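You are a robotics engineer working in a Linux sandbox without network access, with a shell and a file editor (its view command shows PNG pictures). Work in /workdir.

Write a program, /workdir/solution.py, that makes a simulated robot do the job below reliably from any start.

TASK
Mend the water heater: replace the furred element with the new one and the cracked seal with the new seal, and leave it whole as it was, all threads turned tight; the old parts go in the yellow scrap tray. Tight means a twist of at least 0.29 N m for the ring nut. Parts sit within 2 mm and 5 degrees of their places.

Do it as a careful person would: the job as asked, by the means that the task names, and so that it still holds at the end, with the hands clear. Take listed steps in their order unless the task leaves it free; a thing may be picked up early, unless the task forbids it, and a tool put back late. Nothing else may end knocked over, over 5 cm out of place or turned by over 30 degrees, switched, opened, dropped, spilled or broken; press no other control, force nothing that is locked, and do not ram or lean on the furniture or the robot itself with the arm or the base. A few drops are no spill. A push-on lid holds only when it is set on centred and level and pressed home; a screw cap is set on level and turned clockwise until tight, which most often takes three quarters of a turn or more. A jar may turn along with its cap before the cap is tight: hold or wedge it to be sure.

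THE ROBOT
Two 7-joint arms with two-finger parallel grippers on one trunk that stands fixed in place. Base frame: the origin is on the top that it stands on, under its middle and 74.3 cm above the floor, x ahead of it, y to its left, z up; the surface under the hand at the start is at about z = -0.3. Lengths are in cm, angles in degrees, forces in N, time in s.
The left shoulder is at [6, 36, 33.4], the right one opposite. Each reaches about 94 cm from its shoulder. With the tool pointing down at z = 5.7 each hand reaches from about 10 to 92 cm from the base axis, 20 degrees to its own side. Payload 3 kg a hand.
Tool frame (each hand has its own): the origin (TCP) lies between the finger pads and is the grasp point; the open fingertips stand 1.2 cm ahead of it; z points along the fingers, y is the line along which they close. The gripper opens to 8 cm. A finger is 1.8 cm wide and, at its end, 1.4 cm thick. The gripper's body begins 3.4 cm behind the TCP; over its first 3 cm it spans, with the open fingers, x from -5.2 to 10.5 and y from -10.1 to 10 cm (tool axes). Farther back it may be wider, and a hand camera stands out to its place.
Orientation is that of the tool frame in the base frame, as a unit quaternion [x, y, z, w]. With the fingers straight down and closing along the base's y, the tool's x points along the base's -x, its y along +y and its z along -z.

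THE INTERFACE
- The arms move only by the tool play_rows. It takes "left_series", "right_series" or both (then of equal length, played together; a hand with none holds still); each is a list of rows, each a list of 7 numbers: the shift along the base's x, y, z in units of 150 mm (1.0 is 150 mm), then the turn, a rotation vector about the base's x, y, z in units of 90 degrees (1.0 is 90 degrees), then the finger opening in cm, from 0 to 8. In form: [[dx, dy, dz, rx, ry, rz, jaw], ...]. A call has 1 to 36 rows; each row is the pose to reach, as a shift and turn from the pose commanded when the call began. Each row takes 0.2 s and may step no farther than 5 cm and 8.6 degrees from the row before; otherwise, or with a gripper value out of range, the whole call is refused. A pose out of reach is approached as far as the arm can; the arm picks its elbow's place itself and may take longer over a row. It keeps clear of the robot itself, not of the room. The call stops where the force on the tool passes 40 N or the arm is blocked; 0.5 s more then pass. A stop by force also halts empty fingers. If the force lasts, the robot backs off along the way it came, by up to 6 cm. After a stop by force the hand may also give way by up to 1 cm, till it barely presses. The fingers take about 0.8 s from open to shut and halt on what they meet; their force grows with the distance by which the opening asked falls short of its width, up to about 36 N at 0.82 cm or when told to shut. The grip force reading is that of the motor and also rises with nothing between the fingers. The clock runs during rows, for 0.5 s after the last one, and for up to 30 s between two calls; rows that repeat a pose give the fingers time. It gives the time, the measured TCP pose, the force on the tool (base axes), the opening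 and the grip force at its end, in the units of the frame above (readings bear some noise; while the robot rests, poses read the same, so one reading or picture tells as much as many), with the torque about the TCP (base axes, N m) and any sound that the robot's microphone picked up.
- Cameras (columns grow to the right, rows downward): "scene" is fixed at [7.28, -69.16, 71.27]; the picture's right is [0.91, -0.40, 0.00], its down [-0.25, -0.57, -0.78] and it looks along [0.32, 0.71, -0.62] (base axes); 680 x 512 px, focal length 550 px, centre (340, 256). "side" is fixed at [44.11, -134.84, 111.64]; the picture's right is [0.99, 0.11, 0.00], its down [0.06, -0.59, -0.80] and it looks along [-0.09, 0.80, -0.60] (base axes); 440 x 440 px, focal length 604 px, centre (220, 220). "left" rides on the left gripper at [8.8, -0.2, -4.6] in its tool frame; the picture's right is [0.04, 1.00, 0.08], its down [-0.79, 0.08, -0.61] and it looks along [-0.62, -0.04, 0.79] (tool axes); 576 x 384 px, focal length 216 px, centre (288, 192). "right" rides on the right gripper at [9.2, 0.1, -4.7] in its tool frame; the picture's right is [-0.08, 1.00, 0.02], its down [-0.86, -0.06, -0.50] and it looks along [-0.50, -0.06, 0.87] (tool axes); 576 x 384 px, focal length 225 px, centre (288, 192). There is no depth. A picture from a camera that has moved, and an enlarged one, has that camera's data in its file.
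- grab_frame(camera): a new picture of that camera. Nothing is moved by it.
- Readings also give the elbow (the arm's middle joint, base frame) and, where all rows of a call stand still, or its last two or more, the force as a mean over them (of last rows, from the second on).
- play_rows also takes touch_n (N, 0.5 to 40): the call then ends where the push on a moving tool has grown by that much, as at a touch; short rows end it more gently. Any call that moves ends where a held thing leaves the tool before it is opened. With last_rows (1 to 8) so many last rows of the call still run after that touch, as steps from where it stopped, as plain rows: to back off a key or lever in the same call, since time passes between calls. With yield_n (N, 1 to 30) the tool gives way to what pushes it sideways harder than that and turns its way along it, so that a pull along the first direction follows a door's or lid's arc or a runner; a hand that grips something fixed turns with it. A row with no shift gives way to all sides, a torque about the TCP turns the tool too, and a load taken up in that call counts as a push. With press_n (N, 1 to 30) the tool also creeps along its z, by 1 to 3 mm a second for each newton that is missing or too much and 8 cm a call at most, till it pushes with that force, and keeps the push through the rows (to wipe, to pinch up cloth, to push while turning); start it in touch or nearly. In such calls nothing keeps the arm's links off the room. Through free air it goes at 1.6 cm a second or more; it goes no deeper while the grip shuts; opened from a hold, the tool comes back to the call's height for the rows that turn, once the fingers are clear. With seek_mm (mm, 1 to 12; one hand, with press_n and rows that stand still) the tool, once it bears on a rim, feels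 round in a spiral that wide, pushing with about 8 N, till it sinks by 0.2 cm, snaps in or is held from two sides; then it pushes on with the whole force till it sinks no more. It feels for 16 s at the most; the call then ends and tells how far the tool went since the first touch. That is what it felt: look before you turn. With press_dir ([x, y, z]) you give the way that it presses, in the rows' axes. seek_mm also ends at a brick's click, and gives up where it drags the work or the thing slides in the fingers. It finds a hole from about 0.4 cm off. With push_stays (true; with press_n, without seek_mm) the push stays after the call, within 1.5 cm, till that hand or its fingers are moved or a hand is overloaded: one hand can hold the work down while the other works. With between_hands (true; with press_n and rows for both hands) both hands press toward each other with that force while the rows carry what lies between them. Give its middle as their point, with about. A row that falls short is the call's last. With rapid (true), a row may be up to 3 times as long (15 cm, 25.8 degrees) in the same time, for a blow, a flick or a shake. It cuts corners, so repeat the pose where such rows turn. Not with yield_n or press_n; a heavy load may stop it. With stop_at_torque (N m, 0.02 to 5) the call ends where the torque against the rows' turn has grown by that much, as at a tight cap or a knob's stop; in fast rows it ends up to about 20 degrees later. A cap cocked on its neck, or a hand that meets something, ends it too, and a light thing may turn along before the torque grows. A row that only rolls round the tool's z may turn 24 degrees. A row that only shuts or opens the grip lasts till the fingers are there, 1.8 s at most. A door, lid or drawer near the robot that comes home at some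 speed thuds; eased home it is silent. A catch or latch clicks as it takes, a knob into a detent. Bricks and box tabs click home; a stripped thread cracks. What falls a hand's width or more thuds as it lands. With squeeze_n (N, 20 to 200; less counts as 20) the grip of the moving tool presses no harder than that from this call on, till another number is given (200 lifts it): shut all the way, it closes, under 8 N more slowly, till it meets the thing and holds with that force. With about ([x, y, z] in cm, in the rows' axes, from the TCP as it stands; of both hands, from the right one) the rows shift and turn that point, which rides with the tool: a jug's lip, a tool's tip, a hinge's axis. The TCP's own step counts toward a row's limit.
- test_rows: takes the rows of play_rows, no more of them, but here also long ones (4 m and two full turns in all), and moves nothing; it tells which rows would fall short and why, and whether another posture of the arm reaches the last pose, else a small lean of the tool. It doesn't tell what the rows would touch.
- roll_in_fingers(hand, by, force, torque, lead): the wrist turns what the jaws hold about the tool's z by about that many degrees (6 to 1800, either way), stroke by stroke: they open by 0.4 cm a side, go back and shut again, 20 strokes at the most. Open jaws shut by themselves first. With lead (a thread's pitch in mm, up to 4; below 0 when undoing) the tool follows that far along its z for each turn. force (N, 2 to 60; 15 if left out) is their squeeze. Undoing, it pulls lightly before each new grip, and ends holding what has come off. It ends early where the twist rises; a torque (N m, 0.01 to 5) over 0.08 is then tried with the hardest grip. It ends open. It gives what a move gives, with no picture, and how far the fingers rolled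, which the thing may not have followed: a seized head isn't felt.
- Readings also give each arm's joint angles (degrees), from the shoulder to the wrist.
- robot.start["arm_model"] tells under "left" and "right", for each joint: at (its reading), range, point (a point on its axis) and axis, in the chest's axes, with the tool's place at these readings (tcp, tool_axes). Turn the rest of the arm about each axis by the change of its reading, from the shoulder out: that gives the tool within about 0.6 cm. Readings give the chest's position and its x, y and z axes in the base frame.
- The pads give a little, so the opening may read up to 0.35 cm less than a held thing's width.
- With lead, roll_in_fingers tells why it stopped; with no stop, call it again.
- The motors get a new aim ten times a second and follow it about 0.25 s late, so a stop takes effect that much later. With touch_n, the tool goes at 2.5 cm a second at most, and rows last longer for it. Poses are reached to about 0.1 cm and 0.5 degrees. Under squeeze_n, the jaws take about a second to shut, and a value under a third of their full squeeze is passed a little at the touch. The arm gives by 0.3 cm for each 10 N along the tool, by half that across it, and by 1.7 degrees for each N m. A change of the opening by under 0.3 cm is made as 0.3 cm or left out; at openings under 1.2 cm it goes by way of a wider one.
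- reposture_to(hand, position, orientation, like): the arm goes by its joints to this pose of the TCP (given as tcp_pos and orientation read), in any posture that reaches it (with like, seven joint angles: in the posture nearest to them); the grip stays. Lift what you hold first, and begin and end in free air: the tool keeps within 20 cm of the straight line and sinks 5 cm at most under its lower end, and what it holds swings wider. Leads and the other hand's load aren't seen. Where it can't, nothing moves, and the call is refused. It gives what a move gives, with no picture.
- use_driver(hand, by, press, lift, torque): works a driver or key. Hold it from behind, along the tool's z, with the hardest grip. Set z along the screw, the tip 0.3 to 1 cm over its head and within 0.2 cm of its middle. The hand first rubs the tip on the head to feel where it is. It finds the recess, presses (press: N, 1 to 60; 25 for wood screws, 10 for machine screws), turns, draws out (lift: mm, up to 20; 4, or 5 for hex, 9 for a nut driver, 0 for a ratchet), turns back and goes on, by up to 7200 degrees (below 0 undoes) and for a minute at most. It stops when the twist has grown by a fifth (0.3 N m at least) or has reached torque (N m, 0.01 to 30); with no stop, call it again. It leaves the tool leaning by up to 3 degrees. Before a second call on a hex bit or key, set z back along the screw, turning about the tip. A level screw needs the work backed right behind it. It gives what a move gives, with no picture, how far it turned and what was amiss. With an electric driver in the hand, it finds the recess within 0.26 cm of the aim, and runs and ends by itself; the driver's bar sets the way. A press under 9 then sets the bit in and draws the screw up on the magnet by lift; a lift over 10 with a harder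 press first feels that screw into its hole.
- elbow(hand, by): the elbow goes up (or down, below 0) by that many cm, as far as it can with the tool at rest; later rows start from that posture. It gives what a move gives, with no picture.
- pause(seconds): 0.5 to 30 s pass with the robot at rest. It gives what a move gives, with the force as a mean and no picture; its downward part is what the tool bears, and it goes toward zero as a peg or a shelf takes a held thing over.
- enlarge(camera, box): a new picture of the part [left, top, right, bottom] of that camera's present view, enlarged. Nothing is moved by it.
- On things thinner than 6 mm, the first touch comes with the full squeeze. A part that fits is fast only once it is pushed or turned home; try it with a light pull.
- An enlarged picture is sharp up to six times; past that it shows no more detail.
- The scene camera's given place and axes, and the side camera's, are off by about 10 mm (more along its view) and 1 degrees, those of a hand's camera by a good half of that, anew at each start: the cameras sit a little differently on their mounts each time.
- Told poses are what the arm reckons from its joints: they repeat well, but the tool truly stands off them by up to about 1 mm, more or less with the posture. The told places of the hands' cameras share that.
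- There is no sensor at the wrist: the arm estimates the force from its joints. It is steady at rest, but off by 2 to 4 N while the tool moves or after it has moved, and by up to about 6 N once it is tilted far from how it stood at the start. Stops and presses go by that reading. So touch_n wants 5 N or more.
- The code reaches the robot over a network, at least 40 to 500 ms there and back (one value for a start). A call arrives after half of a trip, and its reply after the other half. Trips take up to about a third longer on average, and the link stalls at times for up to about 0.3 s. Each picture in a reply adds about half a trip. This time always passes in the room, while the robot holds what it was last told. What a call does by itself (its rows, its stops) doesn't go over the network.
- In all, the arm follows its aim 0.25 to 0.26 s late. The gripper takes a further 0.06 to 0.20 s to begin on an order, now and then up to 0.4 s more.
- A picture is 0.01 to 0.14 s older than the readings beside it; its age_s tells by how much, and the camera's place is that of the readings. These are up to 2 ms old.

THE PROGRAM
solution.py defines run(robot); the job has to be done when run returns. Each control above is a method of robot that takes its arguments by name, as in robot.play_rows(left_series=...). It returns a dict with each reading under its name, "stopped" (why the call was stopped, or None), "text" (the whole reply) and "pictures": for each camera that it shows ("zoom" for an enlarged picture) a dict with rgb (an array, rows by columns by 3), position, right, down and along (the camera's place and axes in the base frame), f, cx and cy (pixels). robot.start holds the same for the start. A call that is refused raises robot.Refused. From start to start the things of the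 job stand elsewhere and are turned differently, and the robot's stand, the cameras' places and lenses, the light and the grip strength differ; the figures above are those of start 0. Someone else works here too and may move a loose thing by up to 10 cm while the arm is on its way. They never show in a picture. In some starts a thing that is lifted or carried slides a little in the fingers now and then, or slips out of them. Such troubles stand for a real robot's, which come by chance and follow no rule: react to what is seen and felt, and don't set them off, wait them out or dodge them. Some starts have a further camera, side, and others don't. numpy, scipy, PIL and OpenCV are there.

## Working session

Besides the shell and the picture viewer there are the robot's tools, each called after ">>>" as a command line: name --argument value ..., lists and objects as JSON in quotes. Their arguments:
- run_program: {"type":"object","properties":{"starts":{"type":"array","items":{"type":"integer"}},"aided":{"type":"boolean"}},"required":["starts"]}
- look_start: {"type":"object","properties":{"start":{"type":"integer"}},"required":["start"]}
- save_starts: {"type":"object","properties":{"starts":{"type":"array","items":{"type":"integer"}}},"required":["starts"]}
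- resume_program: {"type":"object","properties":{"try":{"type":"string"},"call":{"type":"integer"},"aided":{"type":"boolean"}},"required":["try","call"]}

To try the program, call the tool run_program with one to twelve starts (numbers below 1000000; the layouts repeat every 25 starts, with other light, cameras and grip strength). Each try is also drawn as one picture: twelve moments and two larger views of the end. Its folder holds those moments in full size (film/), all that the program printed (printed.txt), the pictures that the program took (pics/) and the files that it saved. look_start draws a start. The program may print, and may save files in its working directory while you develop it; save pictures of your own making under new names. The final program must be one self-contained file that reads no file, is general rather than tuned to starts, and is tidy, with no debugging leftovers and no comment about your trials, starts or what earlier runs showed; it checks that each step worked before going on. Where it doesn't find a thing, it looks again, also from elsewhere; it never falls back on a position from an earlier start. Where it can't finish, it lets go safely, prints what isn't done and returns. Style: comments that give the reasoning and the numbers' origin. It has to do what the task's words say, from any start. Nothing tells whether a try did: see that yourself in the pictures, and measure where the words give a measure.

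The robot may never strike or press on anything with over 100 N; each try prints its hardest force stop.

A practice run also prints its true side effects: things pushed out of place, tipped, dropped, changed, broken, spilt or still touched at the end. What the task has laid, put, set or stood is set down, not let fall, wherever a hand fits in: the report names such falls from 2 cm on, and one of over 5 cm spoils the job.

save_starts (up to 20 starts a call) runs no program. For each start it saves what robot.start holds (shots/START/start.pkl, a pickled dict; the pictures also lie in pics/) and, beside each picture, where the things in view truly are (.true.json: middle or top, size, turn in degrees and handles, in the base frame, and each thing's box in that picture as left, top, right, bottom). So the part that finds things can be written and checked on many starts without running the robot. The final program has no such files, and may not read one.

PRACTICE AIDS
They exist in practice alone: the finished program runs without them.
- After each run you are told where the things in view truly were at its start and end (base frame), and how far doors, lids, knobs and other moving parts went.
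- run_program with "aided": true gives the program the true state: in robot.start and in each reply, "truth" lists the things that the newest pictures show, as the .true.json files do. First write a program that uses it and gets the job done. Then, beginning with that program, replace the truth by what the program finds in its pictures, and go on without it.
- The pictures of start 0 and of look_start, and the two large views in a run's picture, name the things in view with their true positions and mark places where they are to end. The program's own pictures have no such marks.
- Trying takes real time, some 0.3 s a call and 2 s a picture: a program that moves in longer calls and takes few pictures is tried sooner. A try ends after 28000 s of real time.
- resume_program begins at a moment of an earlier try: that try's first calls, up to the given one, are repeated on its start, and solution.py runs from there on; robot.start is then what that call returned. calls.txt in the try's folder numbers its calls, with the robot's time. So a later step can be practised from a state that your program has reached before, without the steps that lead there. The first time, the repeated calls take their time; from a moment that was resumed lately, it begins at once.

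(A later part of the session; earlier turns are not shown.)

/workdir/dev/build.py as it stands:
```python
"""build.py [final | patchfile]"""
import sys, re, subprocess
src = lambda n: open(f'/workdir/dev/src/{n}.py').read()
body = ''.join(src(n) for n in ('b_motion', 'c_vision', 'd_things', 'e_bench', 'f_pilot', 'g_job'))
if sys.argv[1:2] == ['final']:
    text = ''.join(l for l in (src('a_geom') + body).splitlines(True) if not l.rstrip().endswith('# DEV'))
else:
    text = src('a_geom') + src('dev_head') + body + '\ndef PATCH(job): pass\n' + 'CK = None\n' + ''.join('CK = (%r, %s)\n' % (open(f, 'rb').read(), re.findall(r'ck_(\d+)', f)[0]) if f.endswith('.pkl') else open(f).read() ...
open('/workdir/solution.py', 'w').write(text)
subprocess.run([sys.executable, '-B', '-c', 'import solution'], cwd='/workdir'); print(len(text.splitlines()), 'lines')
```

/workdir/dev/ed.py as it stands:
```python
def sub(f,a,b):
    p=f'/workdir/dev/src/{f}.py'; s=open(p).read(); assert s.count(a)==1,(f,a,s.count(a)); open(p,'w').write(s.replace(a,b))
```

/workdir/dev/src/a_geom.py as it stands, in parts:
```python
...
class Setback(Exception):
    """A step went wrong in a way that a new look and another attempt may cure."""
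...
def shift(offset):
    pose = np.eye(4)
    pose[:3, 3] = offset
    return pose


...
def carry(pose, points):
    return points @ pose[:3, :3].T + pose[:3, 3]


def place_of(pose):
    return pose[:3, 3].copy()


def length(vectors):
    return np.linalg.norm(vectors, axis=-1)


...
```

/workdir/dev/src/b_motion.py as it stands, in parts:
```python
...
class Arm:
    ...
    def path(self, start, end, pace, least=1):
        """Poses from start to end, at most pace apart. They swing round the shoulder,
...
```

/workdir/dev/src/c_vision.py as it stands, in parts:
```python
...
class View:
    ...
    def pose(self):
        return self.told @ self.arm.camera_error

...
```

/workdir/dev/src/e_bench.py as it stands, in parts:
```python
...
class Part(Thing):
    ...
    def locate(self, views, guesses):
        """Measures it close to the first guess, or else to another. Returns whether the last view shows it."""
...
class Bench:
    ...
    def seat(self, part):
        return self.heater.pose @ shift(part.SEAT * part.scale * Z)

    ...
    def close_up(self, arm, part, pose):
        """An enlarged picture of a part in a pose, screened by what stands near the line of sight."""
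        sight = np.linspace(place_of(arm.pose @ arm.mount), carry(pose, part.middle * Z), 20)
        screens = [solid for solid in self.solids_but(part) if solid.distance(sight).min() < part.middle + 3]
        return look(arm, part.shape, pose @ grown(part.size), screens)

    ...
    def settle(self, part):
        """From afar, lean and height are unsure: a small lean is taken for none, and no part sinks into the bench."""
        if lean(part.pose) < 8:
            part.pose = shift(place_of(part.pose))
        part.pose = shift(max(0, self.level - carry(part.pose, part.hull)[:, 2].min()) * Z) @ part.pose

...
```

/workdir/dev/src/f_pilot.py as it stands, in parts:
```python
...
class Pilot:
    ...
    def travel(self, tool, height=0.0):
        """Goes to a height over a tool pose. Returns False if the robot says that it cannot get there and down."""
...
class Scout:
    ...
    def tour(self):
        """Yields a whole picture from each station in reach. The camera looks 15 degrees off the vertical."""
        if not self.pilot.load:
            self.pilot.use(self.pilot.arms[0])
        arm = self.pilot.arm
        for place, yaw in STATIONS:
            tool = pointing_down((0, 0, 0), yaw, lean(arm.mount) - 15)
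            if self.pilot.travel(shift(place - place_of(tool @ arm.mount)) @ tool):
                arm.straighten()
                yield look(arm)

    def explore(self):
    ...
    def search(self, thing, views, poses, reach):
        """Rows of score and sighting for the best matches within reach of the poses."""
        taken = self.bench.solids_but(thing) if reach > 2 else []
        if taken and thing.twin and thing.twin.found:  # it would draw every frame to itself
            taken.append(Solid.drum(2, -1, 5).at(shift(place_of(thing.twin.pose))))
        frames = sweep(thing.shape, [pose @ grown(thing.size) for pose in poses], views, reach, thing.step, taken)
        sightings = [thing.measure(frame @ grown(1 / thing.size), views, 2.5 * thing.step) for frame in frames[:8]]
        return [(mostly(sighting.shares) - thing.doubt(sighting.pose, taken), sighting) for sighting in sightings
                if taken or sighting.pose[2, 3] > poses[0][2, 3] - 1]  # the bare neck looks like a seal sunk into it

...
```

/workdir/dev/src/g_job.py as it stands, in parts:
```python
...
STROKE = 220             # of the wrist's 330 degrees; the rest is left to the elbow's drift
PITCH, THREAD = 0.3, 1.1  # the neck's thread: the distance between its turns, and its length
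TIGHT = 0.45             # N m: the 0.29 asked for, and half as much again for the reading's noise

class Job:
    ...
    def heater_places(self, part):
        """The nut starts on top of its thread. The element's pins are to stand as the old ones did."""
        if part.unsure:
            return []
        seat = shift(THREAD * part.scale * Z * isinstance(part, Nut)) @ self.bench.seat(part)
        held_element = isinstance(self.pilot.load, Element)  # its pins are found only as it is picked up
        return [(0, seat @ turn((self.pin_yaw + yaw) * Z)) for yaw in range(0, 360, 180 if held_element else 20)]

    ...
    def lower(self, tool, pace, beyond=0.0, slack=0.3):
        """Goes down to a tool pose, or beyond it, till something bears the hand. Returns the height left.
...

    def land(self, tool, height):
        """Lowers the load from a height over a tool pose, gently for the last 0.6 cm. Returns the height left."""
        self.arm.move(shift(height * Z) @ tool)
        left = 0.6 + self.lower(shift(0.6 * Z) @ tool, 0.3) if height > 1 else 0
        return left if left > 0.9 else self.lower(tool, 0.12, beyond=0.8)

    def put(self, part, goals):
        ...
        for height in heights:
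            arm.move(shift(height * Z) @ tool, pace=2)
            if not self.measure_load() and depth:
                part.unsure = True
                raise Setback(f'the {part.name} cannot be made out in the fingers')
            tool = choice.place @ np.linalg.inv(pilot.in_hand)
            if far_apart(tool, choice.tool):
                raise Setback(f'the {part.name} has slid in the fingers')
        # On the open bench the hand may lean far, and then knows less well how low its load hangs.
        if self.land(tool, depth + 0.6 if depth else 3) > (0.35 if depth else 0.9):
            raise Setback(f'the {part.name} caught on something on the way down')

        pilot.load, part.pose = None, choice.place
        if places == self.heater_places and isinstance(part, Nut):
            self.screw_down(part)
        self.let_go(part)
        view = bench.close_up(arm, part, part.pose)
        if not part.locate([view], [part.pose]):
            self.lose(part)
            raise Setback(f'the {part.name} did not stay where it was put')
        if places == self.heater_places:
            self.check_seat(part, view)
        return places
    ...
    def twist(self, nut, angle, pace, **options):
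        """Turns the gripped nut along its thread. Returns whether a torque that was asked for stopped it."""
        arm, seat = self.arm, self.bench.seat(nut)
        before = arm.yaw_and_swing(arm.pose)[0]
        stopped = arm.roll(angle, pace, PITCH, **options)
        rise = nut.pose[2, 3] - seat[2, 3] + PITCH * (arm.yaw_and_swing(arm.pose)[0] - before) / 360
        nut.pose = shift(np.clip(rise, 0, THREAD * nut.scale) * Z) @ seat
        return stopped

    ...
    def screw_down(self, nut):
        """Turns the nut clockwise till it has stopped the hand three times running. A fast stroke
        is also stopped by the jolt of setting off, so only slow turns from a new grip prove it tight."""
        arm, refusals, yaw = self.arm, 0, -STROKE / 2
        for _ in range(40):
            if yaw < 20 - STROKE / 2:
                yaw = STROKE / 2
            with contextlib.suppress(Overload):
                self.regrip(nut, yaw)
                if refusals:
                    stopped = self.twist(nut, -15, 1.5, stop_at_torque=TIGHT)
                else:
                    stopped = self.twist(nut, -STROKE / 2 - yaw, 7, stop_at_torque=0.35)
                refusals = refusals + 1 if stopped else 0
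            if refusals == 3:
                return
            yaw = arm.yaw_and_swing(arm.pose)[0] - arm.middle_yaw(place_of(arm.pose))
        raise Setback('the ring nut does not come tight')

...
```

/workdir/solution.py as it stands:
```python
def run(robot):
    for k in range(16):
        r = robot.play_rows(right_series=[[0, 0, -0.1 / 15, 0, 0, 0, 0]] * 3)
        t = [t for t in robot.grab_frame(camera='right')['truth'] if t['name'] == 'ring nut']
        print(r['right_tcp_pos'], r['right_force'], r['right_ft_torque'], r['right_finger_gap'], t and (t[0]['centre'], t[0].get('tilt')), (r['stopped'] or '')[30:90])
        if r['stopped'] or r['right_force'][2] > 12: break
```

```bash
cd /workdir && cat dev/src/e_bench.py; cat dev/src/d_things.py
```

```text
# ----------------------------------------------------------------------------
# What is known about the bench
# ----------------------------------------------------------------------------

# Shares of a thing's outline that lie on edges. In plain sight about nine tenths do;
# laid over other things, about half can be made to.
LIKELY, SEEN, SURE, PLAIN = 0.55, 0.65, 0.8, 0.9

Sighting = namedtuple('Sighting', 'pose size shares')


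class Thing:
    """Something that stands flat on the bench: its looks, its bulk and where it was last seen."""

    SPREADS = (1, 1, 0, 0, 0, 5)  # how far a first guess at its pose may be off
    RESTS = (0,)                  # the leans at which it lies by itself

    def __init__(self, name, shape, solids, step, yaws=(0,), stretches=()):
        self.name, self.shape, self.solids = name, shape, solids
        self.step, self.yaws = step, yaws                # how finely the bench is searched for it
        self.stretches = np.reshape(stretches, (-1, 3))  # the ways in which its size is unknown
        self.pose, self.size, self.middle, self.found = None, np.ones(3), 0.0, False
        self.twin = None                                 # another thing of the same shape

    @property
    def frame(self):
        return self.pose @ grown(self.size)

    def rests(self):
        """The ways it may lie on a level surface, in groups, the likeliest first."""
        return [[turn(yaw * Z) for yaw in self.yaws]]

    def measure(self, pose, views, reach):
        """Refines a guess at its pose that is right within reach."""
        def guess(numbers):
            return nudged(pose, numbers, self.middle), self.size * (1 + numbers[6:] @ self.stretches)

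        def to_cameras(numbers):
            better, size = guess(numbers)
            return np.linalg.inv([view.pose for view in views]) @ better @ grown(size)

        spreads = self.SPREADS + (0.05,) * len(self.stretches)
        numbers, shares = fit(self.shape, views, to_cameras, spreads, np.geomspace(reach, 0.1, 8))
        return Sighting(*guess(numbers), shares)

    def accept(self, sighting):
        self.pose, self.size, self.found = sighting.pose, sighting.size, True
        CHECK(self, sighting)  # DEV

    def doubt(self, pose, solids):
        """What is taken off the share of a sighting in a pose."""
        return 0.0

    def shows_in(self, view):
        """Whether a view shows it where it was last seen."""
        to_camera = np.linalg.inv(view.pose) @ self.frame
        return Sight(view, self.shape, to_camera, 0.2).share(to_camera) > SEEN


class Part(Thing):
    """A round part of the heater. Each kind states:

    LATHES   its shape
    SEAT     the height of its foot in the heater
    SLEEVE   how far it slides into or over the heater on the way there
    WIDTH    what the fingers read when they hold it; GIRTH, what they may have to pass when they leave it
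    PROPPED  the leans at which it may lie against something; STAGES, those at which it may be set down
    grips()  rows of a cost, the TCP's height over its foot, and its distance from the axis
    """

    SPREADS = (0.5, 0.5, 0.5, 4, 4, 0)

    def __init__(self, name, size):
        drums = [(lathe.corners[:, 0].max(), lathe.corners[:, 1].min(), lathe.corners[:, 1].max())
                 for lathe in self.LATHES]
        super().__init__(name, Shape(self.LATHES), [Solid.drum(*drum) for drum in drums], step=0.4)
        self.scale, self.size = size, np.full(3, size)
        rims = [radius * spokes(12) + height * Z for radius, *heights in drums for height in heights]
        self.hull = size * np.concatenate(rims + [[0 * Z]])
        self.middle = self.hull[:, 2].max() / 2
        # The open fingers leave three times the measuring error on each side.
        self.opening, self.release = self.WIDTH * size + 1.3, self.GIRTH * size + 1.3
        self.missed_at = []  # the places where a close look has not shown it
        self.unsure = False  # whether too little is known of its pose in the fingers to fit it from this grip

    def resting(self, tip):
        """Its pose when it leans by tip and touches a level surface, with its middle over the origin."""
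        pose = turn(tip * Y) @ shift(-self.middle * Z)
        return shift(-carry(pose, self.hull)[:, 2].min() * Z) @ pose

    def rests(self):
        return [[turn(yaw * Z) @ self.resting(tip) for yaw in range(0, 360, 12 if tip % 180 else 360)]
                for tip in self.RESTS + self.PROPPED]

    def doubt(self, pose, solids):
        """A sighting that reaches deep into something else has probably borrowed that thing's edges.
        One that leans with nothing to prop it up, or that is its twin, is false."""
        depth = -min((solid.distance(carry(pose, self.hull)).min() for solid in solids), default=0)
        if depth < -1.5 and min(abs(lean(pose) - tip) for tip in self.RESTS) > 15:
            return 1.0
        if self.twin and self.twin.found and length(carry(pose - self.twin.pose, self.middle * Z)) < 1.5:
            return 1.0
        return 0.15 * max(0, depth - 0.5) + 0.1 * sum(length(place - place_of(pose)) < 2 for place in self.missed_at)

    def locate(self, views, guesses):
        """Measures it close to the first guess, or else to another. Returns whether the last view shows it."""
        def best_of(poses, reach, *known):
            sightings = [*known, *(self.measure(pose, views, reach) for pose in poses)]
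            return max(sightings, key=lambda each: each.shares[-1])

        best = best_of(guesses[:1], 0.3)
        if best.shares[-1] < SURE:
            frames = [shift(height * Z) @ pose @ grown(self.size) for pose in guesses for height in (-1, -0.5, 0, 0.5)]
            frames = sweep(self.shape, frames, views[-1:], 1.5, 0.2)[:3]
            best = best_of([guesses[0]] + [frame @ grown(1 / self.size) for frame in frames], 0.6, best)
        for _ in range(2):  # rims run side by side, 0.3 cm apart, and a fit may have settled on the wrong one
            if best.shares[-1] < PLAIN:
                best = best_of([shift(0.3 * spoke) @ best.pose for spoke in spokes(6)], 0.3, best)
        if best.shares[-1] > SEEN:
            self.accept(best)
        else: DBG('  not located', self.name, best.shares, place_of(best.pose))  # DEV
        return best.shares[-1] > SEEN

    def grasps(self):
        """Rows of cost, a label shared by grasps that differ only by a turn about its axis, and tool pose."""
        level = heading(self.pose[2]) if 20 < lean(self.pose) < 160 else 0  # this yaw closes the fingers level
        rows = []
        for (cost, height, aside), tilt in itertools.product(self.grips(), range(-180, 180, 10)):
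            grip = pointing_down(height * Z, level, tilt) @ shift(aside * Y)
            for yaw in range(0, 360, 15):
                tool = self.pose @ turn(yaw * Z) @ grip
                slant, dip = 180 - lean(tool), abs(tool[2, 1])  # of the fingers, and of their closing line
                if slant < 58 and dip < 0.35:
                    rows.append((cost + slant / 4 + 30 * dip, (height, aside, tilt), tool))
        return rows

    def fills(self, gap):
        """Whether the fingers' gap fits it: the pads give by up to 0.35 cm, and its width varies round it."""
        return abs(gap - self.WIDTH * self.scale) < min(0.5, self.WIDTH / 2)


class Nut(Part):
    LATHES, SEAT, SLEEVE, WIDTH, GIRTH = [NUT_BODY], NUT_SEAT, 6.0, 5.75, 5.75
    # It falls onto its foot from a lean of 20 degrees, and onto its side from 100.
    RESTS, PROPPED, STAGES = (0, 180, 90), (20, 160), (0, 10, 20, 90, 100)

    def grips(self):
        # On the heater the element's pins stand SLEEVE over the nut's foot, and the gripper's
        # body, 3.4 cm behind the TCP, has to stay 0.45 cm above them. The other grips are for a nut
        # that has fallen over: on an upright one they would take its top out of the camera's sight.
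        by_top = [(0, self.SLEEVE * self.scale - 2.95, 0)]
        return by_top if lean(self.pose) < 30 else by_top + [(1, 1.7, 0), (2, 0.5, 0)]


class Element(Part):
    LATHES, SEAT, SLEEVE, WIDTH, GIRTH = [COIL, FLANGE, HEAD], ELEMENT_SEAT, 7.9, 2.95, 4.6
    # Lying, it rests on its flange and its tip, 85 degrees from upright.
    RESTS, PROPPED, STAGES = (0, 85), (70, 100), (0, 85)

    def grips(self):
        # By the head, with the fingertips 0.7 cm above the flange. The coil serves to fetch it
        # out of a corner, best near its middle, where it will not swing head down.
        return [(0, 10.3 * self.scale, 0), (2, 6.3 * self.scale, 0), (15, 4.0 * self.scale, 0)]

    def find_pins(self, views):
        """Turns its pose about its axis till the y axis runs through the two pins."""
        pins = Shape(PINS, spacing=0.1)
        frames = [self.frame @ turn(yaw * Z) for yaw in range(-90, 90, 6)]
        frame = max(frames, key=lambda each: match(pins, each, views, np.zeros((1, 3)), 0.06)[0])
        from_base = np.linalg.inv([view.pose for view in views])
        numbers, shares = fit(pins, views, lambda trial: from_base @ nudged(frame, trial),
                              (0.03, 0.03, 0.03, 0, 0, 5), (0.12, 0.08, 0.05, 0.05))
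        self.pose = frame @ turn(numbers[3:]) @ grown(1 / self.size)
        CHECK(self, Sighting(self.pose, self.size, shares), 'pins')  # DEV


class Seal(Part):
    LATHES, SEAT, SLEEVE, WIDTH, GIRTH = [SEAL_BODY], SEAL_SEAT, 0.3, 0.43, 0.43
    RESTS, PROPPED, STAGES = (0,), (25, 45), (0,)

    def grips(self):
        # By its wall, so that it stays round, with the fingertips 0.3 or 0.5 cm above its foot:
        # the heater's spigot stands 0.3 cm high inside it. Aiming 0.2 cm inside the wall's middle
        # pushes its far side clear of the spigot, where it would catch and twist out of the fingers.
        aside = 2.17 * self.scale - 0.2
        return [(cost, FINGERTIP + over, side * aside) for cost, over in ((0, 0.3), (2, 0.5)) for side in (1, -1)]


class Bench:
    """The things on the bench, and the room that they leave."""

    def __init__(self):
        self.heater = Thing('heater', WHOLE_HEATER, HEATER_SOLIDS, 1.0, range(-60, 61, 10))  # open side to the robot
        self.leaflet = Thing('leaflet', LEAFLET, LEAFLET_SOLIDS, 1.0, range(-40, 41, 5), [(1, 1, 1)])
        self.wall = Thing('wall', WALL_FOOT, [Solid([-X], [0])], 1.0, range(-20, 21, 2))
        self.tray = Thing('scrap tray', TRAY, TRAY_SOLIDS, 1.0, range(0, 180, 8), [X, Y])
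        self.stand = Thing('element stand', STAND, STAND_SOLIDS, 0.5, stretches=[(1, 1, 1)])
        self.level = 0.0  # the robot stands on the bench, so this is right within a centimetre
        self.parts, self.stack = [], []  # all five parts; those in the heater, in the order they go in

    def stock(self):
        """Adds the parts. They are made for this heater, so they share its size."""
        size = self.heater.size[0]
        self.nut = Nut('ring nut', size)
        self.old_seal, self.new_seal = Seal('cracked seal', size), Seal('new seal', size)
        self.old_element, self.new_element = Element('furred element', size), Element('new element', size)
        for old, new in ((self.old_seal, self.new_seal), (self.old_element, self.new_element)):
            old.twin, new.twin = new, old
        self.stack = [self.old_seal, self.old_element, self.nut]
        self.parts = [self.new_element, self.new_seal] + self.stack[::-1]  # the order in which they are looked for
        for part in self.stack:
            part.pose, part.found = self.seat(part), True

    def seat(self, part):
        return self.heater.pose @ shift(part.SEAT * part.scale * Z)

    def loose_things(self):
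        return [self.leaflet, self.tray, self.stand] + [part for part in self.parts if part not in self.stack]

    def heater_shape(self):
        if not self.parts or self.nut in self.stack:
            return WHOLE_HEATER
        return heater_shape(NECK, *[lathe.raised(part.SEAT) for part in self.stack for lathe in part.LATHES])

    def solids_but(self, *without):
        """All that stands on the bench, the robot's camera mast and the feet of its arms included."""
        things = [self.heater, self.leaflet, self.wall, self.tray, self.stand] + self.parts
        return ROBOT_SOLIDS + [solid.at(thing.frame) for thing in things if thing.found and thing not in without
                               for solid in thing.solids]

    def close_up(self, arm, part, pose):
        """An enlarged picture of a part in a pose, screened by what stands near the line of sight."""
        sight = np.linspace(place_of(arm.pose @ arm.mount), carry(pose, part.middle * Z), 20)
        screens = [solid for solid in self.solids_but(part) if solid.distance(sight).min() < part.middle + 3]
        return look(arm, part.shape, pose @ grown(part.size), screens)

    def haunts(self, thing):
        """Where to look for a thing, the likeliest places first: poses, and how far round them."""
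        rests = thing.rests()
        floor = self.level + 0.3 * isinstance(thing, Part)  # a part may lie in the tray or on the heater's plate
        if thing is self.wall:  # it is beyond the hands' starting places
            yield [shift((80, y, floor)) @ rest for y in (-25, 25) for rest in rests[0]], 20
            return
        if isinstance(thing, Part) and not any(type(part) is type(thing) for part in self.stack):
            yield [shift(height * Z) @ self.seat(thing) for height in np.arange(0.3, thing.SLEEVE + 0.5, 0.5)], 1.5
        if thing.pose is not None:
            for group in rests:
                yield [shift((*thing.pose[:2, 3], floor)) @ rest for rest in group], 15
        for group in rests[:len(thing.RESTS)]:  # all that the arms reach, in squares of 24 cm
            yield [shift((x, y, floor)) @ rest for x in (14, 38, 62) for y in range(-48, 49, 24) for rest in group], 12

    def settle(self, part):
        """From afar, lean and height are unsure: a small lean is taken for none, and no part sinks into the bench."""
        if lean(part.pose) < 8:
            part.pose = shift(place_of(part.pose))
        part.pose = shift(max(0, self.level - carry(part.pose, part.hull)[:, 2].min()) * Z) @ part.pose

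    def free_places(self, part, tips, shoulders):
        """Rows of cost and pose for a part on the bare bench: roomy, near the heater, in easy reach."""
        ticks = np.arange(-27, 28, 3)
        spots = place_of(self.heater.pose) + [(x, y, 0) for x in ticks for y in ticks]
        room = np.min([solid.distance(spots + 0.3 * Z) for solid in self.solids_but(part)], axis=0)
        # The gripper needs 10 cm, and the part may be pushed about by as much again.
        costs = 0.1 * np.maximum(0, 20 - room) ** 2 + 0.1 * length(spots - place_of(self.heater.pose))
        for shoulder in shoulders:  # an arm is at ease from 36 to 76 cm out
            costs += np.maximum(0, abs(length((spots - shoulder)[:, :2]) - 56) - 20)
        best = [index for index in np.argsort(costs) if room[index] > max(part.middle, 3) + 1][:12:2]
        return [(costs[index] + abs(tip - tips[0]), shift(spots[index]) @ turn(yaw * Z) @ part.resting(tip))
                for index, tip, yaw in itertools.product(best, tips, range(0, 360, 30))]

    def bare_track(self, part, start, end, shoulder):
        """The corners of a way across the bench that keeps off all that a falling part could lodge in or upset."""
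        grid = [(x, y) for x in range(12, 67, 3) for y in range(-42, 43, 3)]
        spots = np.c_[[start[:2], end[:2], *grid], np.full(len(grid) + 2, self.level)]
        solids = self.solids_but(part)
        # From 6 cm up, tall things count for more than flat ones. The tallest bar the way to the hand itself.
        risk = 1 + 10 * sum(np.exp(-np.maximum(0, solid.distance(spots + 6 * Z)) / 3) for solid in solids)
        risk += 5 * np.maximum(0, 14 - np.min([solid.distance(spots + 31 * Z) for solid in solids], axis=0))
        risk += 0.2 * np.maximum(0, 35 - length((spots - shoulder)[:, :2])) ** 2  # where the arm would fold up
        risk += 0.5 * np.maximum(0, np.abs(spots[:, 1]) - 28)                     # toward the bench's ends
        risk += 300 * (HEATER_NOOK.at(self.heater.frame).distance(spots + Z) < 0)
        steps = length(spots[:, None] - spots) + 1e-3
        following = dijkstra(steps * (steps < 7) * (risk[:, None] + risk), indices=1, return_predecessors=True)[1]
        track = [0]
        while following[track[-1]] >= 0:
            track.append(following[track[-1]])
        return spots[track + [1], :2]

    def in_tray(self, part):
        middle = carry(np.linalg.inv(self.tray.frame) @ part.pose, part.middle * Z)
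        return part.found and (np.abs(middle[:2]) < TRAY_HALF - 2).all()

    def tray_places(self, part, tip):
        """Rows of cost and pose for a part wholly on the tray's floor, which ends 1.5 cm inside its rim."""
        half = TRAY_HALF * self.tray.size[:2] - 1.5
        shares = np.linspace(-1, 1, 5)
        places = []
        for x, y, yaw in itertools.product(shares, shares, range(0, 360, 20)):
            pose = shift((*(half - 2.7) * (x, y), TRAY_FLOOR)) @ turn(yaw * Z) @ part.resting(tip)
            if (np.abs(carry(pose, part.hull)[:, :2]) < half).all():
                places.append((np.hypot(x, y), self.tray.pose @ pose))
        return places


# ----------------------------------------------------------------------------
# The shapes of the things, triangulated from close pictures. They give
# proportions only: sizes and places are measured when the job is done. Each
# part's frame is at the middle of its foot, with z along its axis.
# ----------------------------------------------------------------------------

NUT_BODY = Lathe([(2.5, 0, SHARP, 0), (2.91, 0, ROUGH, ROUGH), (2.91, 3.05, 0, 0), (2.82, 3.13, 2 * SHARP, 0),
                  (1.5, 3.13, SHARP, 0), (1.5, 2.64, 0, 0), (2.5, 2.64, 0, 0)])
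SEAL_BODY = Lathe([(1.96, 0.13, SHARP, 0), (2.08, 0, 0, 0), (2.38, 0, SHARP, SHARP), (2.38, 0.9, SHARP, 0),
                   (2.08, 0.9, SHARP, 0), (1.96, 0.77, 0, 0)])
COIL = Lathe([(0, 0.27, 0, 0), (1.53, 0.27, ROUGH, ROUGH), (1.56, 7.91, 0, 0), (0, 7.91, 0, 0)])
FLANGE = Lathe([(0, 7.91, 0, 0), (2.3, 7.91, SHARP, SHARP), (2.28, 8.43, SHARP, 0), (0, 8.43, 0, 0)])
HEAD = Lathe([(0, 8.44, 0, 0), (1.37, 8.44, SHARP, SHARP), (1.37, 11.16, SHARP, 0), (1.17, 11.37, SHARP, 0),
              (0, 11.37, 0, 0)])
PINS = [Lathe([(0, 11.37, 0, 0), (0.19, 11.37, SHARP, SHARP), (0.18, 11.88, SHARP, 0), (0, 11.88, 0, 0)], side * Y)
        for side in (-0.62, 0.62)]
TANK = Lathe([(1.77, 0.65, 0, 0), (2.38, 0.65, 0, 2 * SHARP), (2.38, 9.8, 0, 0), (1.77, 9.8, 0, 0)])
NECK = Lathe([(1.77, 9.8, 0, 0), (2.45, 9.8, 2 * SHARP, SHARP), (2.44, 11.22, 2 * SHARP, 0), (2.34, 11.32, 0, 0),
              (1.94, 11.32, 0, 0), (1.77, 11.63, SHARP, 0)])

# How high above the bench each part's foot sits in the whole heater.
SEAL_SEAT, ELEMENT_SEAT, NUT_SEAT = 11.32, 4.31, 10.22
CASING = [((6.9, -7.59, 0), (7.26, 7.59, 13.1)), ((4.12, -7.59, 0), (7.26, -7.3, 13.1)),
          ((4.12, 7.3, 0), (7.26, 7.59, 13.1))]


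def heater_shape(*lathes):
    plate_top = [(x, y, 0.65) for x, y in ((7, -8.58), (-4.46, -8.58), (-4.46, 8.58), (7, 8.58))]
    casing_top = [(x, y, 13.1) for x, y in ((4.12, -7.59), (7.26, -7.59), (7.26, 7.59), (4.12, 7.59))]
    return Shape([TANK, *lathes], [plate_top, casing_top], [Solid.box(*box) for box in CASING])


WHOLE_HEATER = heater_shape(NUT_BODY.raised(NUT_SEAT), HEAD.raised(ELEMENT_SEAT))
HEATER_SOLIDS = [Solid.box((-4.46, -8.58, 0), (8.0, 8.58, 0.65)),   # plate
                 Solid.box((4.12, -7.59, 0), (7.26, 7.59, 13.1)),   # casing
                 Solid.box((-0.8, -6.8, 0), (5.0, 6.8, 9.0)),       # pipes
                 Solid.drum(2.5, 0, SEAL_SEAT), Solid.drum(1.9, 0, 11.63)]
HEATER_NOOK = Solid.box((2, -10, 0), (10, 10, 13.1))  # what falls between the pipes and the casing is past reach

STAND = Shape([Lathe([(0, 0, 0, 0), (4.02, 0, 0, 0), (4.02, 0.62, 2 * SHARP, 0), (0, 0.62, 0, 0)]),
               Lathe([(1.8, 8.3, 0, 0), (2.6, 8.3, 0, 0), (2.6, 8.92, 2 * SHARP, 0), (1.8, 8.92, 2 * SHARP, 0)])],
              spacing=0.6)
STAND_SOLIDS = [Solid.drum(4.1, 0, 0.7), Solid.drum(2.8, 0, 9.0)]

TRAY_HALF, TRAY_RIM, TRAY_FLOOR = np.array([9.5, 8.5]), 3.0, 0.4
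TRAY = Shape(chains=[[(*TRAY_HALF * corner, TRAY_RIM) for corner in ((1, 1), (-1, 1), (-1, -1), (1, -1), (1, 1))]],
             spacing=0.5, tolerance=2 * ROUGH)
TRAY_SOLIDS = [Solid.box((*-TRAY_HALF, 0), (*TRAY_HALF, TRAY_FLOOR))] + [
    Solid.box(low, (*TRAY_HALF, TRAY_RIM)).at(turn(yaw * Z))
    for low in ((8.6, -8.5, 0), (-9.5, 7.6, 0)) for yaw in (0, 180)]

# The leaflet leans back on an easel; its frame is at the middle of its lower edge.
LEAFLET = Shape(chains=[[(0, -21.3, 0.3), (0, 21.3, 0.3), (15.3, 21.3, 27), (15.3, -21.3, 27), (0, -21.3, 0.3)]],
                spacing=1.2, tolerance=3 * ROUGH)
LEAFLET_SOLIDS = [Solid([unit(np.array([-27, 0, 15.3])), X, Y, -Y, Z], [0.8, 19.6, 21.8, 21.8, 27.5])]

WALL_FOOT = Shape(chains=[[(0, -25, 0), (0, 25, 0)]], spacing=1.0)
SIDE_WALL = Solid([-Y], [-50])  # the bench fills a corner, so a wall may rise just beside the left arm's foot
ROBOT_SOLIDS = [Solid.drum(6, -2, 10), Solid.drum(4, -2, 100)] + [
    solid.at(shift((6, side, 0))) for side in (-36, 36)
    for solid in (Solid.drum(8, -2, 25), Solid.box((-12, -10.5, -2), (10.5, 10.5, 1)))]
```

```bash
cd /workdir && head -5 runs/076_start319/calls.txt | cut -c1-250; sed -n 295,302p runs/076_start319/calls.txt | cut -c1-250; grep -h "" /dev/null; grep -o "passed its limit at [0-9]* N" runs/0[4-7]*/calls.txt | sort -t' ' -k5 -n | tail -60
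```

```text
1 1.0 s play_rows
2 2.0 s play_rows
3 4.4 s play_rows
4 7.7 s play_rows
5 7.8 s test_rows
295 562.5 s play_rows
296 567.5 s play_rows
297 568.6 s play_rows
298 571.3 s play_rows
299 572.7 s play_rows
300 576.7 s play_rows
301 577.8 s play_rows
302 579.2 s play_rows
```

```bash
cd /workdir && cat dev/src/dev_head.py | cut -c1-260; grep -l "the force on the tool" runs/0[3-7]*/log.txt | wc -l; ls -d runs/0[3-7]*/log.txt | wc -l; grep -H "the force on the tool" runs/0[4-7]*/log.txt | cut -c1-170 | tail -50
```

```text
import pickle, sys, time, traceback
DATA = []; TRUTH = {}; STATE = {'t': 0, 'all': False, 'n': 0}
def DBG(*a): print('[%.0f %.0f]' % (STATE['t'], time.process_time()), *a)
def LOG(arm, rows, options, reply):
    odd = [l for l in reply['text'].split('\n') if 'reach' in l or 'sound' in l or 'heard' in l or 'leant' in l]
    if options or odd or reply['stopped'] or STATE['all']:
        DBG('     ', arm.name[0], reply[arm.name + '_tcp_pos'], 'F', reply[arm.name + '_force'], 'T', arm.twist, 'gap', arm.gap, reply[arm.name + '_finger_force'], np.round(arm.joints).astype(int), list(options.values()), (reply['stopped'] or '').split('): ')[
def SNAP(view, picture):
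    if 'on' not in STATE: return
    small = {k: v for k, v in picture.items() if k != 'rgb'}; small['jpg'] = cv2.imencode('.jpg', np.asarray(picture['rgb'])[:, :, ::-1], [cv2.IMWRITE_JPEG_QUALITY, 97])[1]
    DATA.append(dict(tag='t%.0f' % STATE['t'], hand=view.arm.name, pic=small, tool=view.arm.pose.copy(), gap=view.arm.gap, T=dict(TRUTH), E=view.arm.camera_error.copy(), fits=[]))
def CHECK(thing, sighting, note=''):
    if 'on' not in STATE: return
    if DATA: DATA[-1]['fits'].append((thing.name, sighting.pose @ grown(sighting.size)))
    t = TRUTH.get({'heater': 'home', 'scrap tray': 'yellow scrap tray'}.get(thing.name, thing.name)); err = ''
    if t:
        c = carry(sighting.pose, np.array([9.8 * sighting.size[0], 0, 0]) if thing.name == 'leaflet' else (11.8 * sighting.size[0] if thing.name == 'heater' else thing.middle) * Z)
        err = 'ERR %s tilt %s dyaw %.1f' % (np.round(c - t.get('centre', t.get('top')), 2), t.get('tilt'), wrap(heading(sighting.pose[:3, 0]) - t['yaw'] - 90, 180))
    DBG('  saw#%d' % (len(DATA) - 1), thing.name, note, np.round(place_of(sighting.pose), 2), 'lean %.1f yaw %.1f' % (lean(sighting.pose), heading(sighting.pose[:3, 0])), 's %.3f' % sighting.size[0], np.round(sighting.shares, 2), err)
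class Spy:
    def __init__(s, robot):
        s.robot, s.start, s.Refused = robot, robot.start, robot.Refused; s.note(robot.start)
        if not all(n in s.start.get('pictures', {}) for n in ('left', 'right')):
            s.start = dict(s.start); s.start['pictures'] = {n: robot.grab_frame(camera=n)['pictures'][n] for n in ('left', 'right')}
    def note(s, r):
        STATE['t'] = r.get('time', STATE['t'])
        if 'left_elbow' in r and STATE['n']: STATE['ey'] = max(STATE.get('ey', (0, 0)), (r['left_elbow'][1], STATE['t']))
        for l in r.get('text', '').split('\n'):
            if 'hardest press' in l: STATE['press'] = l[-6:]
        for t in r.get('truth') or []:
            if 'centre' in t or 'top' in t and 'tray' in t['name']: TRUTH[t['name']] = t
            if t['name'] == 'ring nut' and 'centre' in t: TRUTH.setdefault('home', t)
        return r
    def __getattr__(s, name):
        def call(**kw): STATE['n'] += 1; return s.note(getattr(s.robot, name)(**kw))
        return call
def ALL(job): b = job.bench; return [b.heater, b.leaflet, b.wall, b.tray, b.stand] + b.parts
def CHECKPOINT(job, name):
    if 'on' not in STATE or not job.bench.parts: return
    pickle.dump(dict(step=name, things={t.name: (t.pose, t.size, t.found) for t in ALL(job)}, stack=[t.name for t in job.bench.stack], level=job.bench.level, pin=job.pin_yaw, scale=job.bench.nut.scale, arm=job.arm.name, load=job.pilot.load and job.pilot.load.n
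        arms={a.name: dict(camera_error=a.camera_error, calibrated=a.calibrated, parked=a.parked, jaw=a.jaw) for a in job.pilot.arms}), open('ck_%d.pkl' % STATE['n'], 'wb'))
def RESTORE(job, blob, n):
    c = pickle.loads(blob); b = job.bench; STATE['step'] = c['step']; STATE['n'] = n; TRUTH.update(c['truth'])
    b.heater.pose, b.heater.size = np.eye(4), np.full(3, c['scale']); b.stock(); by = {t.name: t for t in ALL(job)}
    for k, v in c['things'].items(): by[k].pose, by[k].size, by[k].found = v
    b.stack = [by[k] for k in c['stack']]; b.level = c['level']; job.pin_yaw = c['pin']; job.pilot.load = by.get(c['load']); job.pilot.in_hand = c['in_hand']
    for a in job.pilot.arms:
        a.__dict__.update(c['arms'][a.name])
        if a.name == c['arm']: job.pilot.arm = a
99
117
runs/076_start319/log.txt:[138 37]       r [26.9, -9.49, 14.07] F [1.3, 1.8, -0.6] T 0.12 gap 6.04 27.3 [  52  -13   -1  168    0   25 -156] [8] the force on the tool   
runs/076_start319/log.txt:[155 37]       r [26.86, -9.49, 14.24] F [-1.6, 2.3, -2.2] T 0.08 gap 6.17 28.5 [  54  -13   -3  168   -1   25 -154] [8] the force on the tool  
runs/076_start319/log.txt:[172 37]       r [26.92, -9.48, 14.42] F [-0.2, 1.0, -0.4] T 0.13 gap 6.11 28.3 [  55  -13   -4  168   -2   26 -154] [8] the force on the tool  
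runs/076_start319/log.txt:[215 38]       r [53.77, -9.5, 2.88] F [-0.6, 1.4, -0.2] T 0.09 gap 6.04 27.2 [ 35  32  -5 126   7  23  -8] [6.0] the force on the tool   
runs/076_start319/log.txt:[260 44]       r [30.55, 19.48, 10.73] F [1.0, 1.8, -3.1] T -0.08 gap 2.9 28.5 [ 40  35  32 110 -50  53 -51] [6.0] the force on the tool   
runs/076_start319/log.txt:[312 52]       r [20.76, 20.65, 1.52] F [-2.4, 1.1, -0.7] T 0.04 gap 0.46 28.2 [ 63  38  12 117 -16  26 -44] [6.0] the force on the tool   
runs/076_start319/log.txt:[414 65]       l [27.85, -11.55, 13.19] F [-1.1, 0.3, 2.0] T -0.08 gap 0.43 28.1 [ 38  17  27 132 -14  34 -78] [6.0] the force on the tool   
runs/076_start319/log.txt:[472 72]       r [47.82, -27.56, 10.4] F [-1.6, 1.9, -0.3] T -0.19 gap 2.84 28.1 [-96  85  65 144 -26  39 -96] [6.0] the force on the tool   
runs/076_start319/log.txt:[525 74]       r [26.79, -9.54, 15.07] F [-1.2, 2.8, -3.8] T 0.06 gap 2.9 28.4 [ 24 -17  32 167  19  28  -8] [6.0] the force on the tool   
runs/076_start319/log.txt:[571 76]       r [26.87, -9.54, 14.55] F [-0.6, 1.0, 0.7] T 0.06 gap 6.07 27.4 [ 22 -16  34 166  19  28 -48] [6.0] the force on the tool   
runs/076_start320/log.txt:[113 23]       r [32.33, 0.1, 12.42] F [-1.4, -0.1, 0.3] T 0.05 gap 5.42 31.7 [   6    9   46  148  -14   26 -145] [8] the force on the tool   
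runs/076_start320/log.txt:[130 23]       r [32.32, 0.12, 12.61] F [0.7, -1.0, 0.3] T 0.11 gap 5.45 31.6 [   7    8   45  148  -13   27 -146] [8] the force on the tool   
runs/076_start320/log.txt:[146 23]       r [32.33, 0.12, 12.74] F [0.7, 0.3, -1.8] T 0.16 gap 5.52 32.2 [   8    8   44  148  -12   27 -146] [8] the force on the tool   
runs/076_start320/log.txt:[163 23]       r [32.37, 0.15, 12.92] F [-0.6, 0.8, -0.6] T -0.02 gap 5.42 32.1 [  10    7   43  148  -12   28 -147] [8] the force on the tool  
runs/076_start320/log.txt:[201 23]       r [47.37, -26.79, 2.63] F [0.2, 0.9, 0.2] T 0.09 gap 5.45 32.1 [-10  23  16 148 -32  12 -24] [6.0] the force on the tool   
runs/076_start320/log.txt:[250 29]       r [22.87, 18.97, 9.96] F [0.8, 0.2, 0.0] T 0.1 gap 2.59 32.5 [ 38  31  35 121 -30  37 -49] [6.0] the force on the tool   
runs/076_start320/log.txt:[298 36]       r [32.16, 19.12, 1.8] F [-0.7, 0.7, 0.3] T 0.2 gap 0.41 32.3 [ 37  45  27 110 -36  32 -56] [6.0] the force on the tool   
runs/076_start321/log.txt:[109 22]       r [32.66, 4.98, 14.16] F [0.5, 1.4, -0.1] T -0.02 gap 6.02 24.8 [  20   11   36  139  -12   32 -147] [8] the force on the tool   
runs/076_start321/log.txt:[126 22]       r [32.7, 5.02, 14.28] F [2.9, 2.5, -1.6] T 0.0 gap 5.88 24.6 [  20   11   36  139  -12   32 -147] [8] the force on the tool   
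runs/076_start321/log.txt:[144 22]       r [32.71, 5.03, 14.41] F [4.3, 3.4, 1.1] T -0.03 gap 6.04 24.9 [  20   11   36  140  -12   32 -146] [8] the force on the tool   
runs/076_start321/log.txt:[162 22]       r [32.67, 5.02, 14.66] F [1.1, 0.5, 2.2] T 0.03 gap 6.04 24.4 [  20   10   36  140  -11   32 -148] [8] the force on the tool   
runs/076_start321/log.txt:[204 23]       r [56.66, -19.08, 3.2] F [1.0, 1.5, 1.7] T -0.01 gap 5.89 25.1 [  4  31  12 128 -17  22  -5] [6.0] the force on the tool   
runs/076_start321/log.txt:[252 29]       r [29.27, 28.36, 11.1] F [2.5, 1.3, 1.6] T 0.08 gap 2.84 25.4 [ 44  44  31  94 -29  50 -45] [6.0] the force on the tool   
runs/076_start321/log.txt:[300 36]       r [20.21, 25.98, 2.04] F [0.7, 0.6, 2.6] T 0.0 gap 0.43 24.9 [ 56  46  21 105 -26  34 -55] [6.0] the force on the tool   
runs/076_start321/log.txt:[348 42]       r [30.5, 4.62, 13.51] F [-0.5, 2.4, 3.2] T 0.07 gap 0.44 24.9 [ 38   8  20 143  -6  29 -38] [6.0] the force on the tool   
runs/076_start321/log.txt:[395 45]       r [32.64, 4.92, 15.31] F [1.4, 2.8, 0.1] T 0.02 gap 2.83 25.0 [ 23   9  33 140  -8  33  35] [6.0] the force on the tool   
runs/076_start321/log.txt:[481 50]       r [32.76, 4.64, 14.75] F [-0.5, 2.7, 2.5] T -0.06 gap 5.87 21.1 [ 23   9  32 140  -8  33 -48] [6.0] the force on the tool   
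runs/076_start322/log.txt:[112 24]       r [34.5, -1.84, 13.5] F [-0.3, -0.8, -0.8] T 0.04 gap 6.12 29.2 [  18    5   32  148   -6   28 -151] [8] the force on the tool   
runs/076_start322/log.txt:[129 24]       r [34.51, -1.82, 13.75] F [0.0, -0.4, -0.4] T -0.01 gap 6.18 28.4 [  18    4   32  148   -5   28 -152] [8] the force on the tool 
runs/076_start322/log.txt:[146 24]       r [34.51, -1.83, 13.93] F [-1.1, -1.3, 0.2] T 0.01 gap 6.07 28.8 [  17    4   32  148   -5   29 -151] [8] the force on the tool  
runs/076_start322/log.txt:[163 24]       r [34.52, -1.82, 14.08] F [0.8, -0.2, -1.2] T -0.01 gap 6.12 28.5 [  17    4   32  148   -5   29 -152] [8] the force on the tool 
runs/076_start322/log.txt:[180 24]       r [34.51, -1.81, 14.28] F [0.5, 0.3, -0.5] T 0.01 gap 6.2 28.6 [  17    4   32  148   -4   29 -152] [8] the force on the tool   
runs/076_start322/log.txt:[218 25]       r [52.54, -25.84, 2.39] F [0.0, -0.1, 1.0] T 0.15 gap 6.09 28.3 [  1  26   9 139 -15  15 -56] [6.0] the force on the tool   
runs/076_start322/log.txt:[265 32]       r [26.32, 19.12, 10.37] F [0.4, 0.2, -2.2] T 0.16 gap 2.93 29.1 [ 36  32  34 118 -29  39 -41] [6.0] the force on the tool   
runs/076_start322/log.txt:[314 39]       r [16.31, 14.69, 1.07] F [-0.6, -0.4, 1.3] T 0.07 gap 0.46 28.9 [ 51  35  23 129 -37  22 -64] [6.0] the force on the tool   
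runs/076_start322/log.txt:[368 50]       r [32.26, -1.92, 12.85] F [0.3, -0.4, 2.1] T 0.22 gap 0.44 28.9 [ 22   4  30 151  -4  25 -41] [6.0] the force on the tool   
runs/076_start322/log.txt:[410 52]       r [34.45, -1.78, 14.67] F [-0.7, -1.0, -1.3] T 0.26 gap 2.93 29.3 [ 17  19  33 125  -8  69  12] [6.0] the force on the tool   
runs/076_start322/log.txt:[452 53]       r [34.48, -1.81, 14.39] F [-0.1, -0.1, 1.9] T 0.21 gap 6.18 28.4 [ 19   3  31 148  -4  30 -52] [6.0] the force on the tool   
runs/076_start323/log.txt:[129 24]       r [34.63, 6.52, 11.4] F [0.9, -0.6, -0.8] T 0.06 gap 5.41 43.1 [  20   19   34  134  -21   31 -140] [8] the force on the tool   
runs/076_start323/log.txt:[148 24]       r [34.61, 6.48, 11.61] F [-1.5, -1.7, -0.1] T 0.1 gap 5.25 42.4 [  20   19   35  134  -21   32 -140] [8] the force on the tool   
runs/076_start323/log.txt:[166 24]       r [34.68, 6.55, 11.81] F [-0.8, -0.4, -1.1] T 0.14 gap 5.38 43.3 [  18   19   36  135  -21   31 -140] [8] the force on the tool  
runs/076_start323/log.txt:[186 24]       r [34.63, 6.5, 11.98] F [-0.4, -1.2, -1.8] T 0.0 gap 5.41 42.5 [  16   19   38  134  -22   32 -140] [8] the force on the tool   
runs/076_start323/log.txt:[204 24]       r [34.58, 6.49, 12.19] F [-0.4, -0.9, -1.3] T 0.1 gap 5.25 42.7 [  16   19   39  135  -22   32 -140] [8] the force on the tool   
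runs/076_start323/log.txt:[247 24]       r [52.74, -5.49, 1.7] F [-0.3, -1.1, -1.0] T 0.17 gap 5.34 40.5 [ 14  36  16 122 -23  24 -77] [6.0] the force on the tool   
runs/076_start323/log.txt:[302 30]       r [38.24, 26.74, 9.07] F [-0.4, -0.5, 0.5] T 0.23 gap 2.53 43.2 [ 41  49  27  87 -27  50 -50] [6.0] the force on the tool   
runs/076_start323/log.txt:[403 39]       r [30.49, 32.43, 0.99] F [-0.3, -1.0, -0.5] T 0.17 gap 0.38 43.3 [ 60  58  13  79 -17  44  70] [6.0] the force on the tool   
runs/076_start323/log.txt:[509 51]       l [33.64, 4.83, 11.5] F [-1.1, 0.3, 0.8] T 0.16 gap 0.38 43.5 [ 20   4  27 154  -8  22  25] [6.0] the force on the tool   
runs/076_start323/log.txt:[573 53]       r [34.57, 6.57, 12.81] F [-0.7, -0.1, -0.4] T 0.2 gap 2.53 43.0 [ 32  15  23 135 -12  32   4] [6.0] the force on the tool   
runs/076_start323/log.txt:[620 55]       r [34.69, 6.44, 13.68] F [0.3, 0.2, -0.4] T 0.03 gap 5.31 42.9 [ 27  14  28 135 -13  33 -85] [6.0] the force on the tool   
runs/076_start323/log.txt:[626 55]       r [34.72, 6.43, 12.3] F [-1.3, 0.4, 0.6] T 0.25 gap 5.25 40.0 [ 28  16  27 135 -15  31 -84] [6.0] the force on the tool   
```

```bash
cd /workdir && cat > /tmp/e1.py <<'EOF'
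import sys; sys.path.insert(0,'dev')
from ed import sub
sub('g_job', """PITCH, THREAD = 0.3, 1.1  # the neck's thread: the distance between its turns, and its length
""", """PITCH = 0.3              # the distance between the turns of the neck's thread
THREAD = 1.2             # four of those turns: this far over its seat the nut is clear of them
""")
sub('g_job', '''        """The nut starts on top of its thread. The element's pins are to stand as the old ones did."""''',
 '''        """The nut starts just over its thread. The element's pins are to stand as the old ones did."""''')
sub('g_job', "shift(THREAD * part.scale * Z * isinstance(part, Nut))", "shift(THREAD * Z * isinstance(part, Nut))")
sub('g_job', "np.clip(rise, 0, THREAD * nut.scale)", "np.clip(rise, 0, THREAD)")
sub('g_job', '''    def land(self, tool, height):''', '''    def land(self, tool, height, beyond):''')
sub('g_job', "self.lower(tool, 0.12, beyond=0.8)", "self.lower(tool, 0.12, beyond)")
sub('g_job', '''        # On the open bench the hand may lean far, and then knows less well how low its load hangs.
        if self.land(tool, depth + 0.6 if depth else 3) > (0.35 if depth else 0.9):
            raise Setback(f'the {part.name} caught on something on the way down')

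        pilot.load, part.pose = None, choice.place
        if places == self.heater_places and isinstance(part, Nut):
''', '''        # A part goes down till it is borne, even past its place. Not so the nut: the thread jerks it
        # into line as it catches, and that would jolt a hand that still held it.
        threaded = places == self.heater_places and isinstance(part, Nut)
        left = self.land(tool, depth + 0.6 if depth else 3, beyond=0 if threaded else 0.8)
        if left > (0.35 if depth else 0.9):  # on the open bench the hand may lean far, which blurs the load's height
            raise Setback(f'the {part.name} caught on something on the way down')

        pilot.load, part.pose = None, choice.place
        if threaded:
''')
sub('g_job', '''        arm, refusals, yaw = self.arm, 0, -STROKE / 2
''', '''        arm, refusals, yaw = self.arm, 0, -STROKE / 2
        nut.pose = shift(-PITCH * Z) @ nut.pose  # once let go, it settles into the thread's first turn
''')
sub('e_bench', '''        part.pose = shift(max(0, self.level - carry(part.pose, part.hull)[:, 2].min()) * Z) @ part.pose
''', '''        part.pose = shift(max(0, self.level - carry(part.pose, part.hull)[:, 2].min()) * Z) @ part.pose

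    def sunk(self, part, pose):
        """Whether a pose lies deeper in the heater than the part can go: the bare neck looks like a seal sunk so."""
        offset = place_of(pose - self.seat(part))
        return length(offset[:2]) < 2 and offset[2] < -0.5
''')
sub('f_pilot', '''                if taken or sighting.pose[2, 3] > poses[0][2, 3] - 1]  # the bare neck looks like a seal sunk into it''',
 '''                if taken or not self.bench.sunk(thing, sighting.pose)]''')
sub('f_pilot', '''        arm = self.pilot.arm
        for tool in (None, views[sighting.shares.argmax()].told @ np.linalg.inv(arm.mount)):
            if tool is None or (length(place_of(tool - arm.pose)) > 1 and self.pilot.travel(tool)):
                if part.locate(views + [self.bench.close_up(arm, part, sighting.pose)], [sighting.pose]):
                    self.bench.settle(part)
                    return
        part.missed_at''', '''        arm, bench = self.pilot.arm, self.bench
        for tool in (None, views[sighting.shares.argmax()].told @ np.linalg.inv(arm.mount)):
            if tool is None or (length(place_of(tool - arm.pose)) > 1 and self.pilot.travel(tool)):
                seen = part.locate(views + [bench.close_up(arm, part, sighting.pose)], [sighting.pose])
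                if seen and not bench.sunk(part, part.pose):
                    bench.settle(part)
                    return
        part.found = False
        part.missed_at''')
EOF
python3 /tmp/e1.py && python3 dev/build.py runs/076_start319/ck_273.pkl && grep -n "saw.*new seal" runs/076_start320/log.txt | cut -c1-200 | tail -12
```

```text
1849 lines
164:[558 163]   saw#64 new seal  [32.35  0.28  9.9 ] lean 15.7 yaw -0.7 s 0.952 [0.63 0.64 0.67 0.67 0.7 ] ERR [20.96 -4.21  7.52] tilt 67 dyaw -81.7
178:[624 215]   saw#70 new seal  [30.06 -5.97  1.4 ] lean 43.7 yaw -72.0 s 0.952 [0.42 0.69 0.78 0.66 0.71] ERR [ 18.77 -10.85  -1.09] tilt 67 dyaw 27.0
194:[691 223]   saw#76 new seal  [32.31  0.19  9.93] lean 12.8 yaw 0.3 s 0.952 [0.62 0.64 0.83 0.63 0.65] ERR [20.9  -4.32  7.55] tilt 67 dyaw -80.7
209:[761 267]   saw#82 new seal  [32.4   0.21  9.87] lean 16.9 yaw -0.1 s 0.952 [0.73 0.63 0.71 0.68 0.72] ERR [20.97 -4.27  7.48] tilt 67 dyaw -81.1
223:[826 313]   saw#88 new seal  [32.37  0.22  9.72] lean 19.3 yaw 0.7 s 0.952 [0.66 0.74 0.61 0.7  0.68] ERR [20.92 -4.25  7.32] tilt 67 dyaw -80.3
240:[906 361]   saw#97 new seal  [30.06 -5.93  1.66] lean 44.8 yaw -59.8 s 0.952 [0.43 0.67 0.8  0.74 0.68] ERR [ 18.76 -10.81  -0.84] tilt 67 dyaw 39.2
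256:[958 379]   saw#104 new seal  [32.28  0.17  9.73] lean 19.3 yaw 2.1 s 0.952 [0.66 0.55 0.72 0.73 0.71] ERR [20.79 -4.32  7.33] tilt 67 dyaw -78.9
271:[1025 426]   saw#111 new seal  [32.21  0.22  9.92] lean 13.2 yaw 0.5 s 0.952 [0.63 0.74 0.72 0.71 0.67] ERR [20.76 -4.29  7.54] tilt 67 dyaw -80.5
286:[1089 474]   saw#118 new seal  [30.01 -5.87  1.48] lean 43.2 yaw -72.0 s 0.952 [0.4  0.67 0.76 0.72 0.68] ERR [ 18.7  -10.74  -1.  ] tilt 67 dyaw 27.0
313:[1193 502]   saw#130 new seal  [20.1  11.03  0.85] lean 56.1 yaw 97.9 s 0.952 [0.66 0.56 0.5  0.94 0.9 ] ERR [ 8.73  6.78 -1.71] tilt 67 dyaw 16.9
327:[1234 519]   saw#135 new seal  [34.59 27.16  0.76] lean 50.9 yaw 97.0 s 0.952 [0.86 0.73 0.71 0.76 0.8 ] ERR [23.21 22.89 -1.77] tilt 67 dyaw 16.0
342:[1289 532]   saw#141 new seal  [26.43 27.31  1.06] lean 53.6 yaw 70.4 s 0.952 [0.32 0.73 0.71 0.87 0.88] ERR [15.04 23.06 -1.49] tilt 67 dyaw -10.6
```

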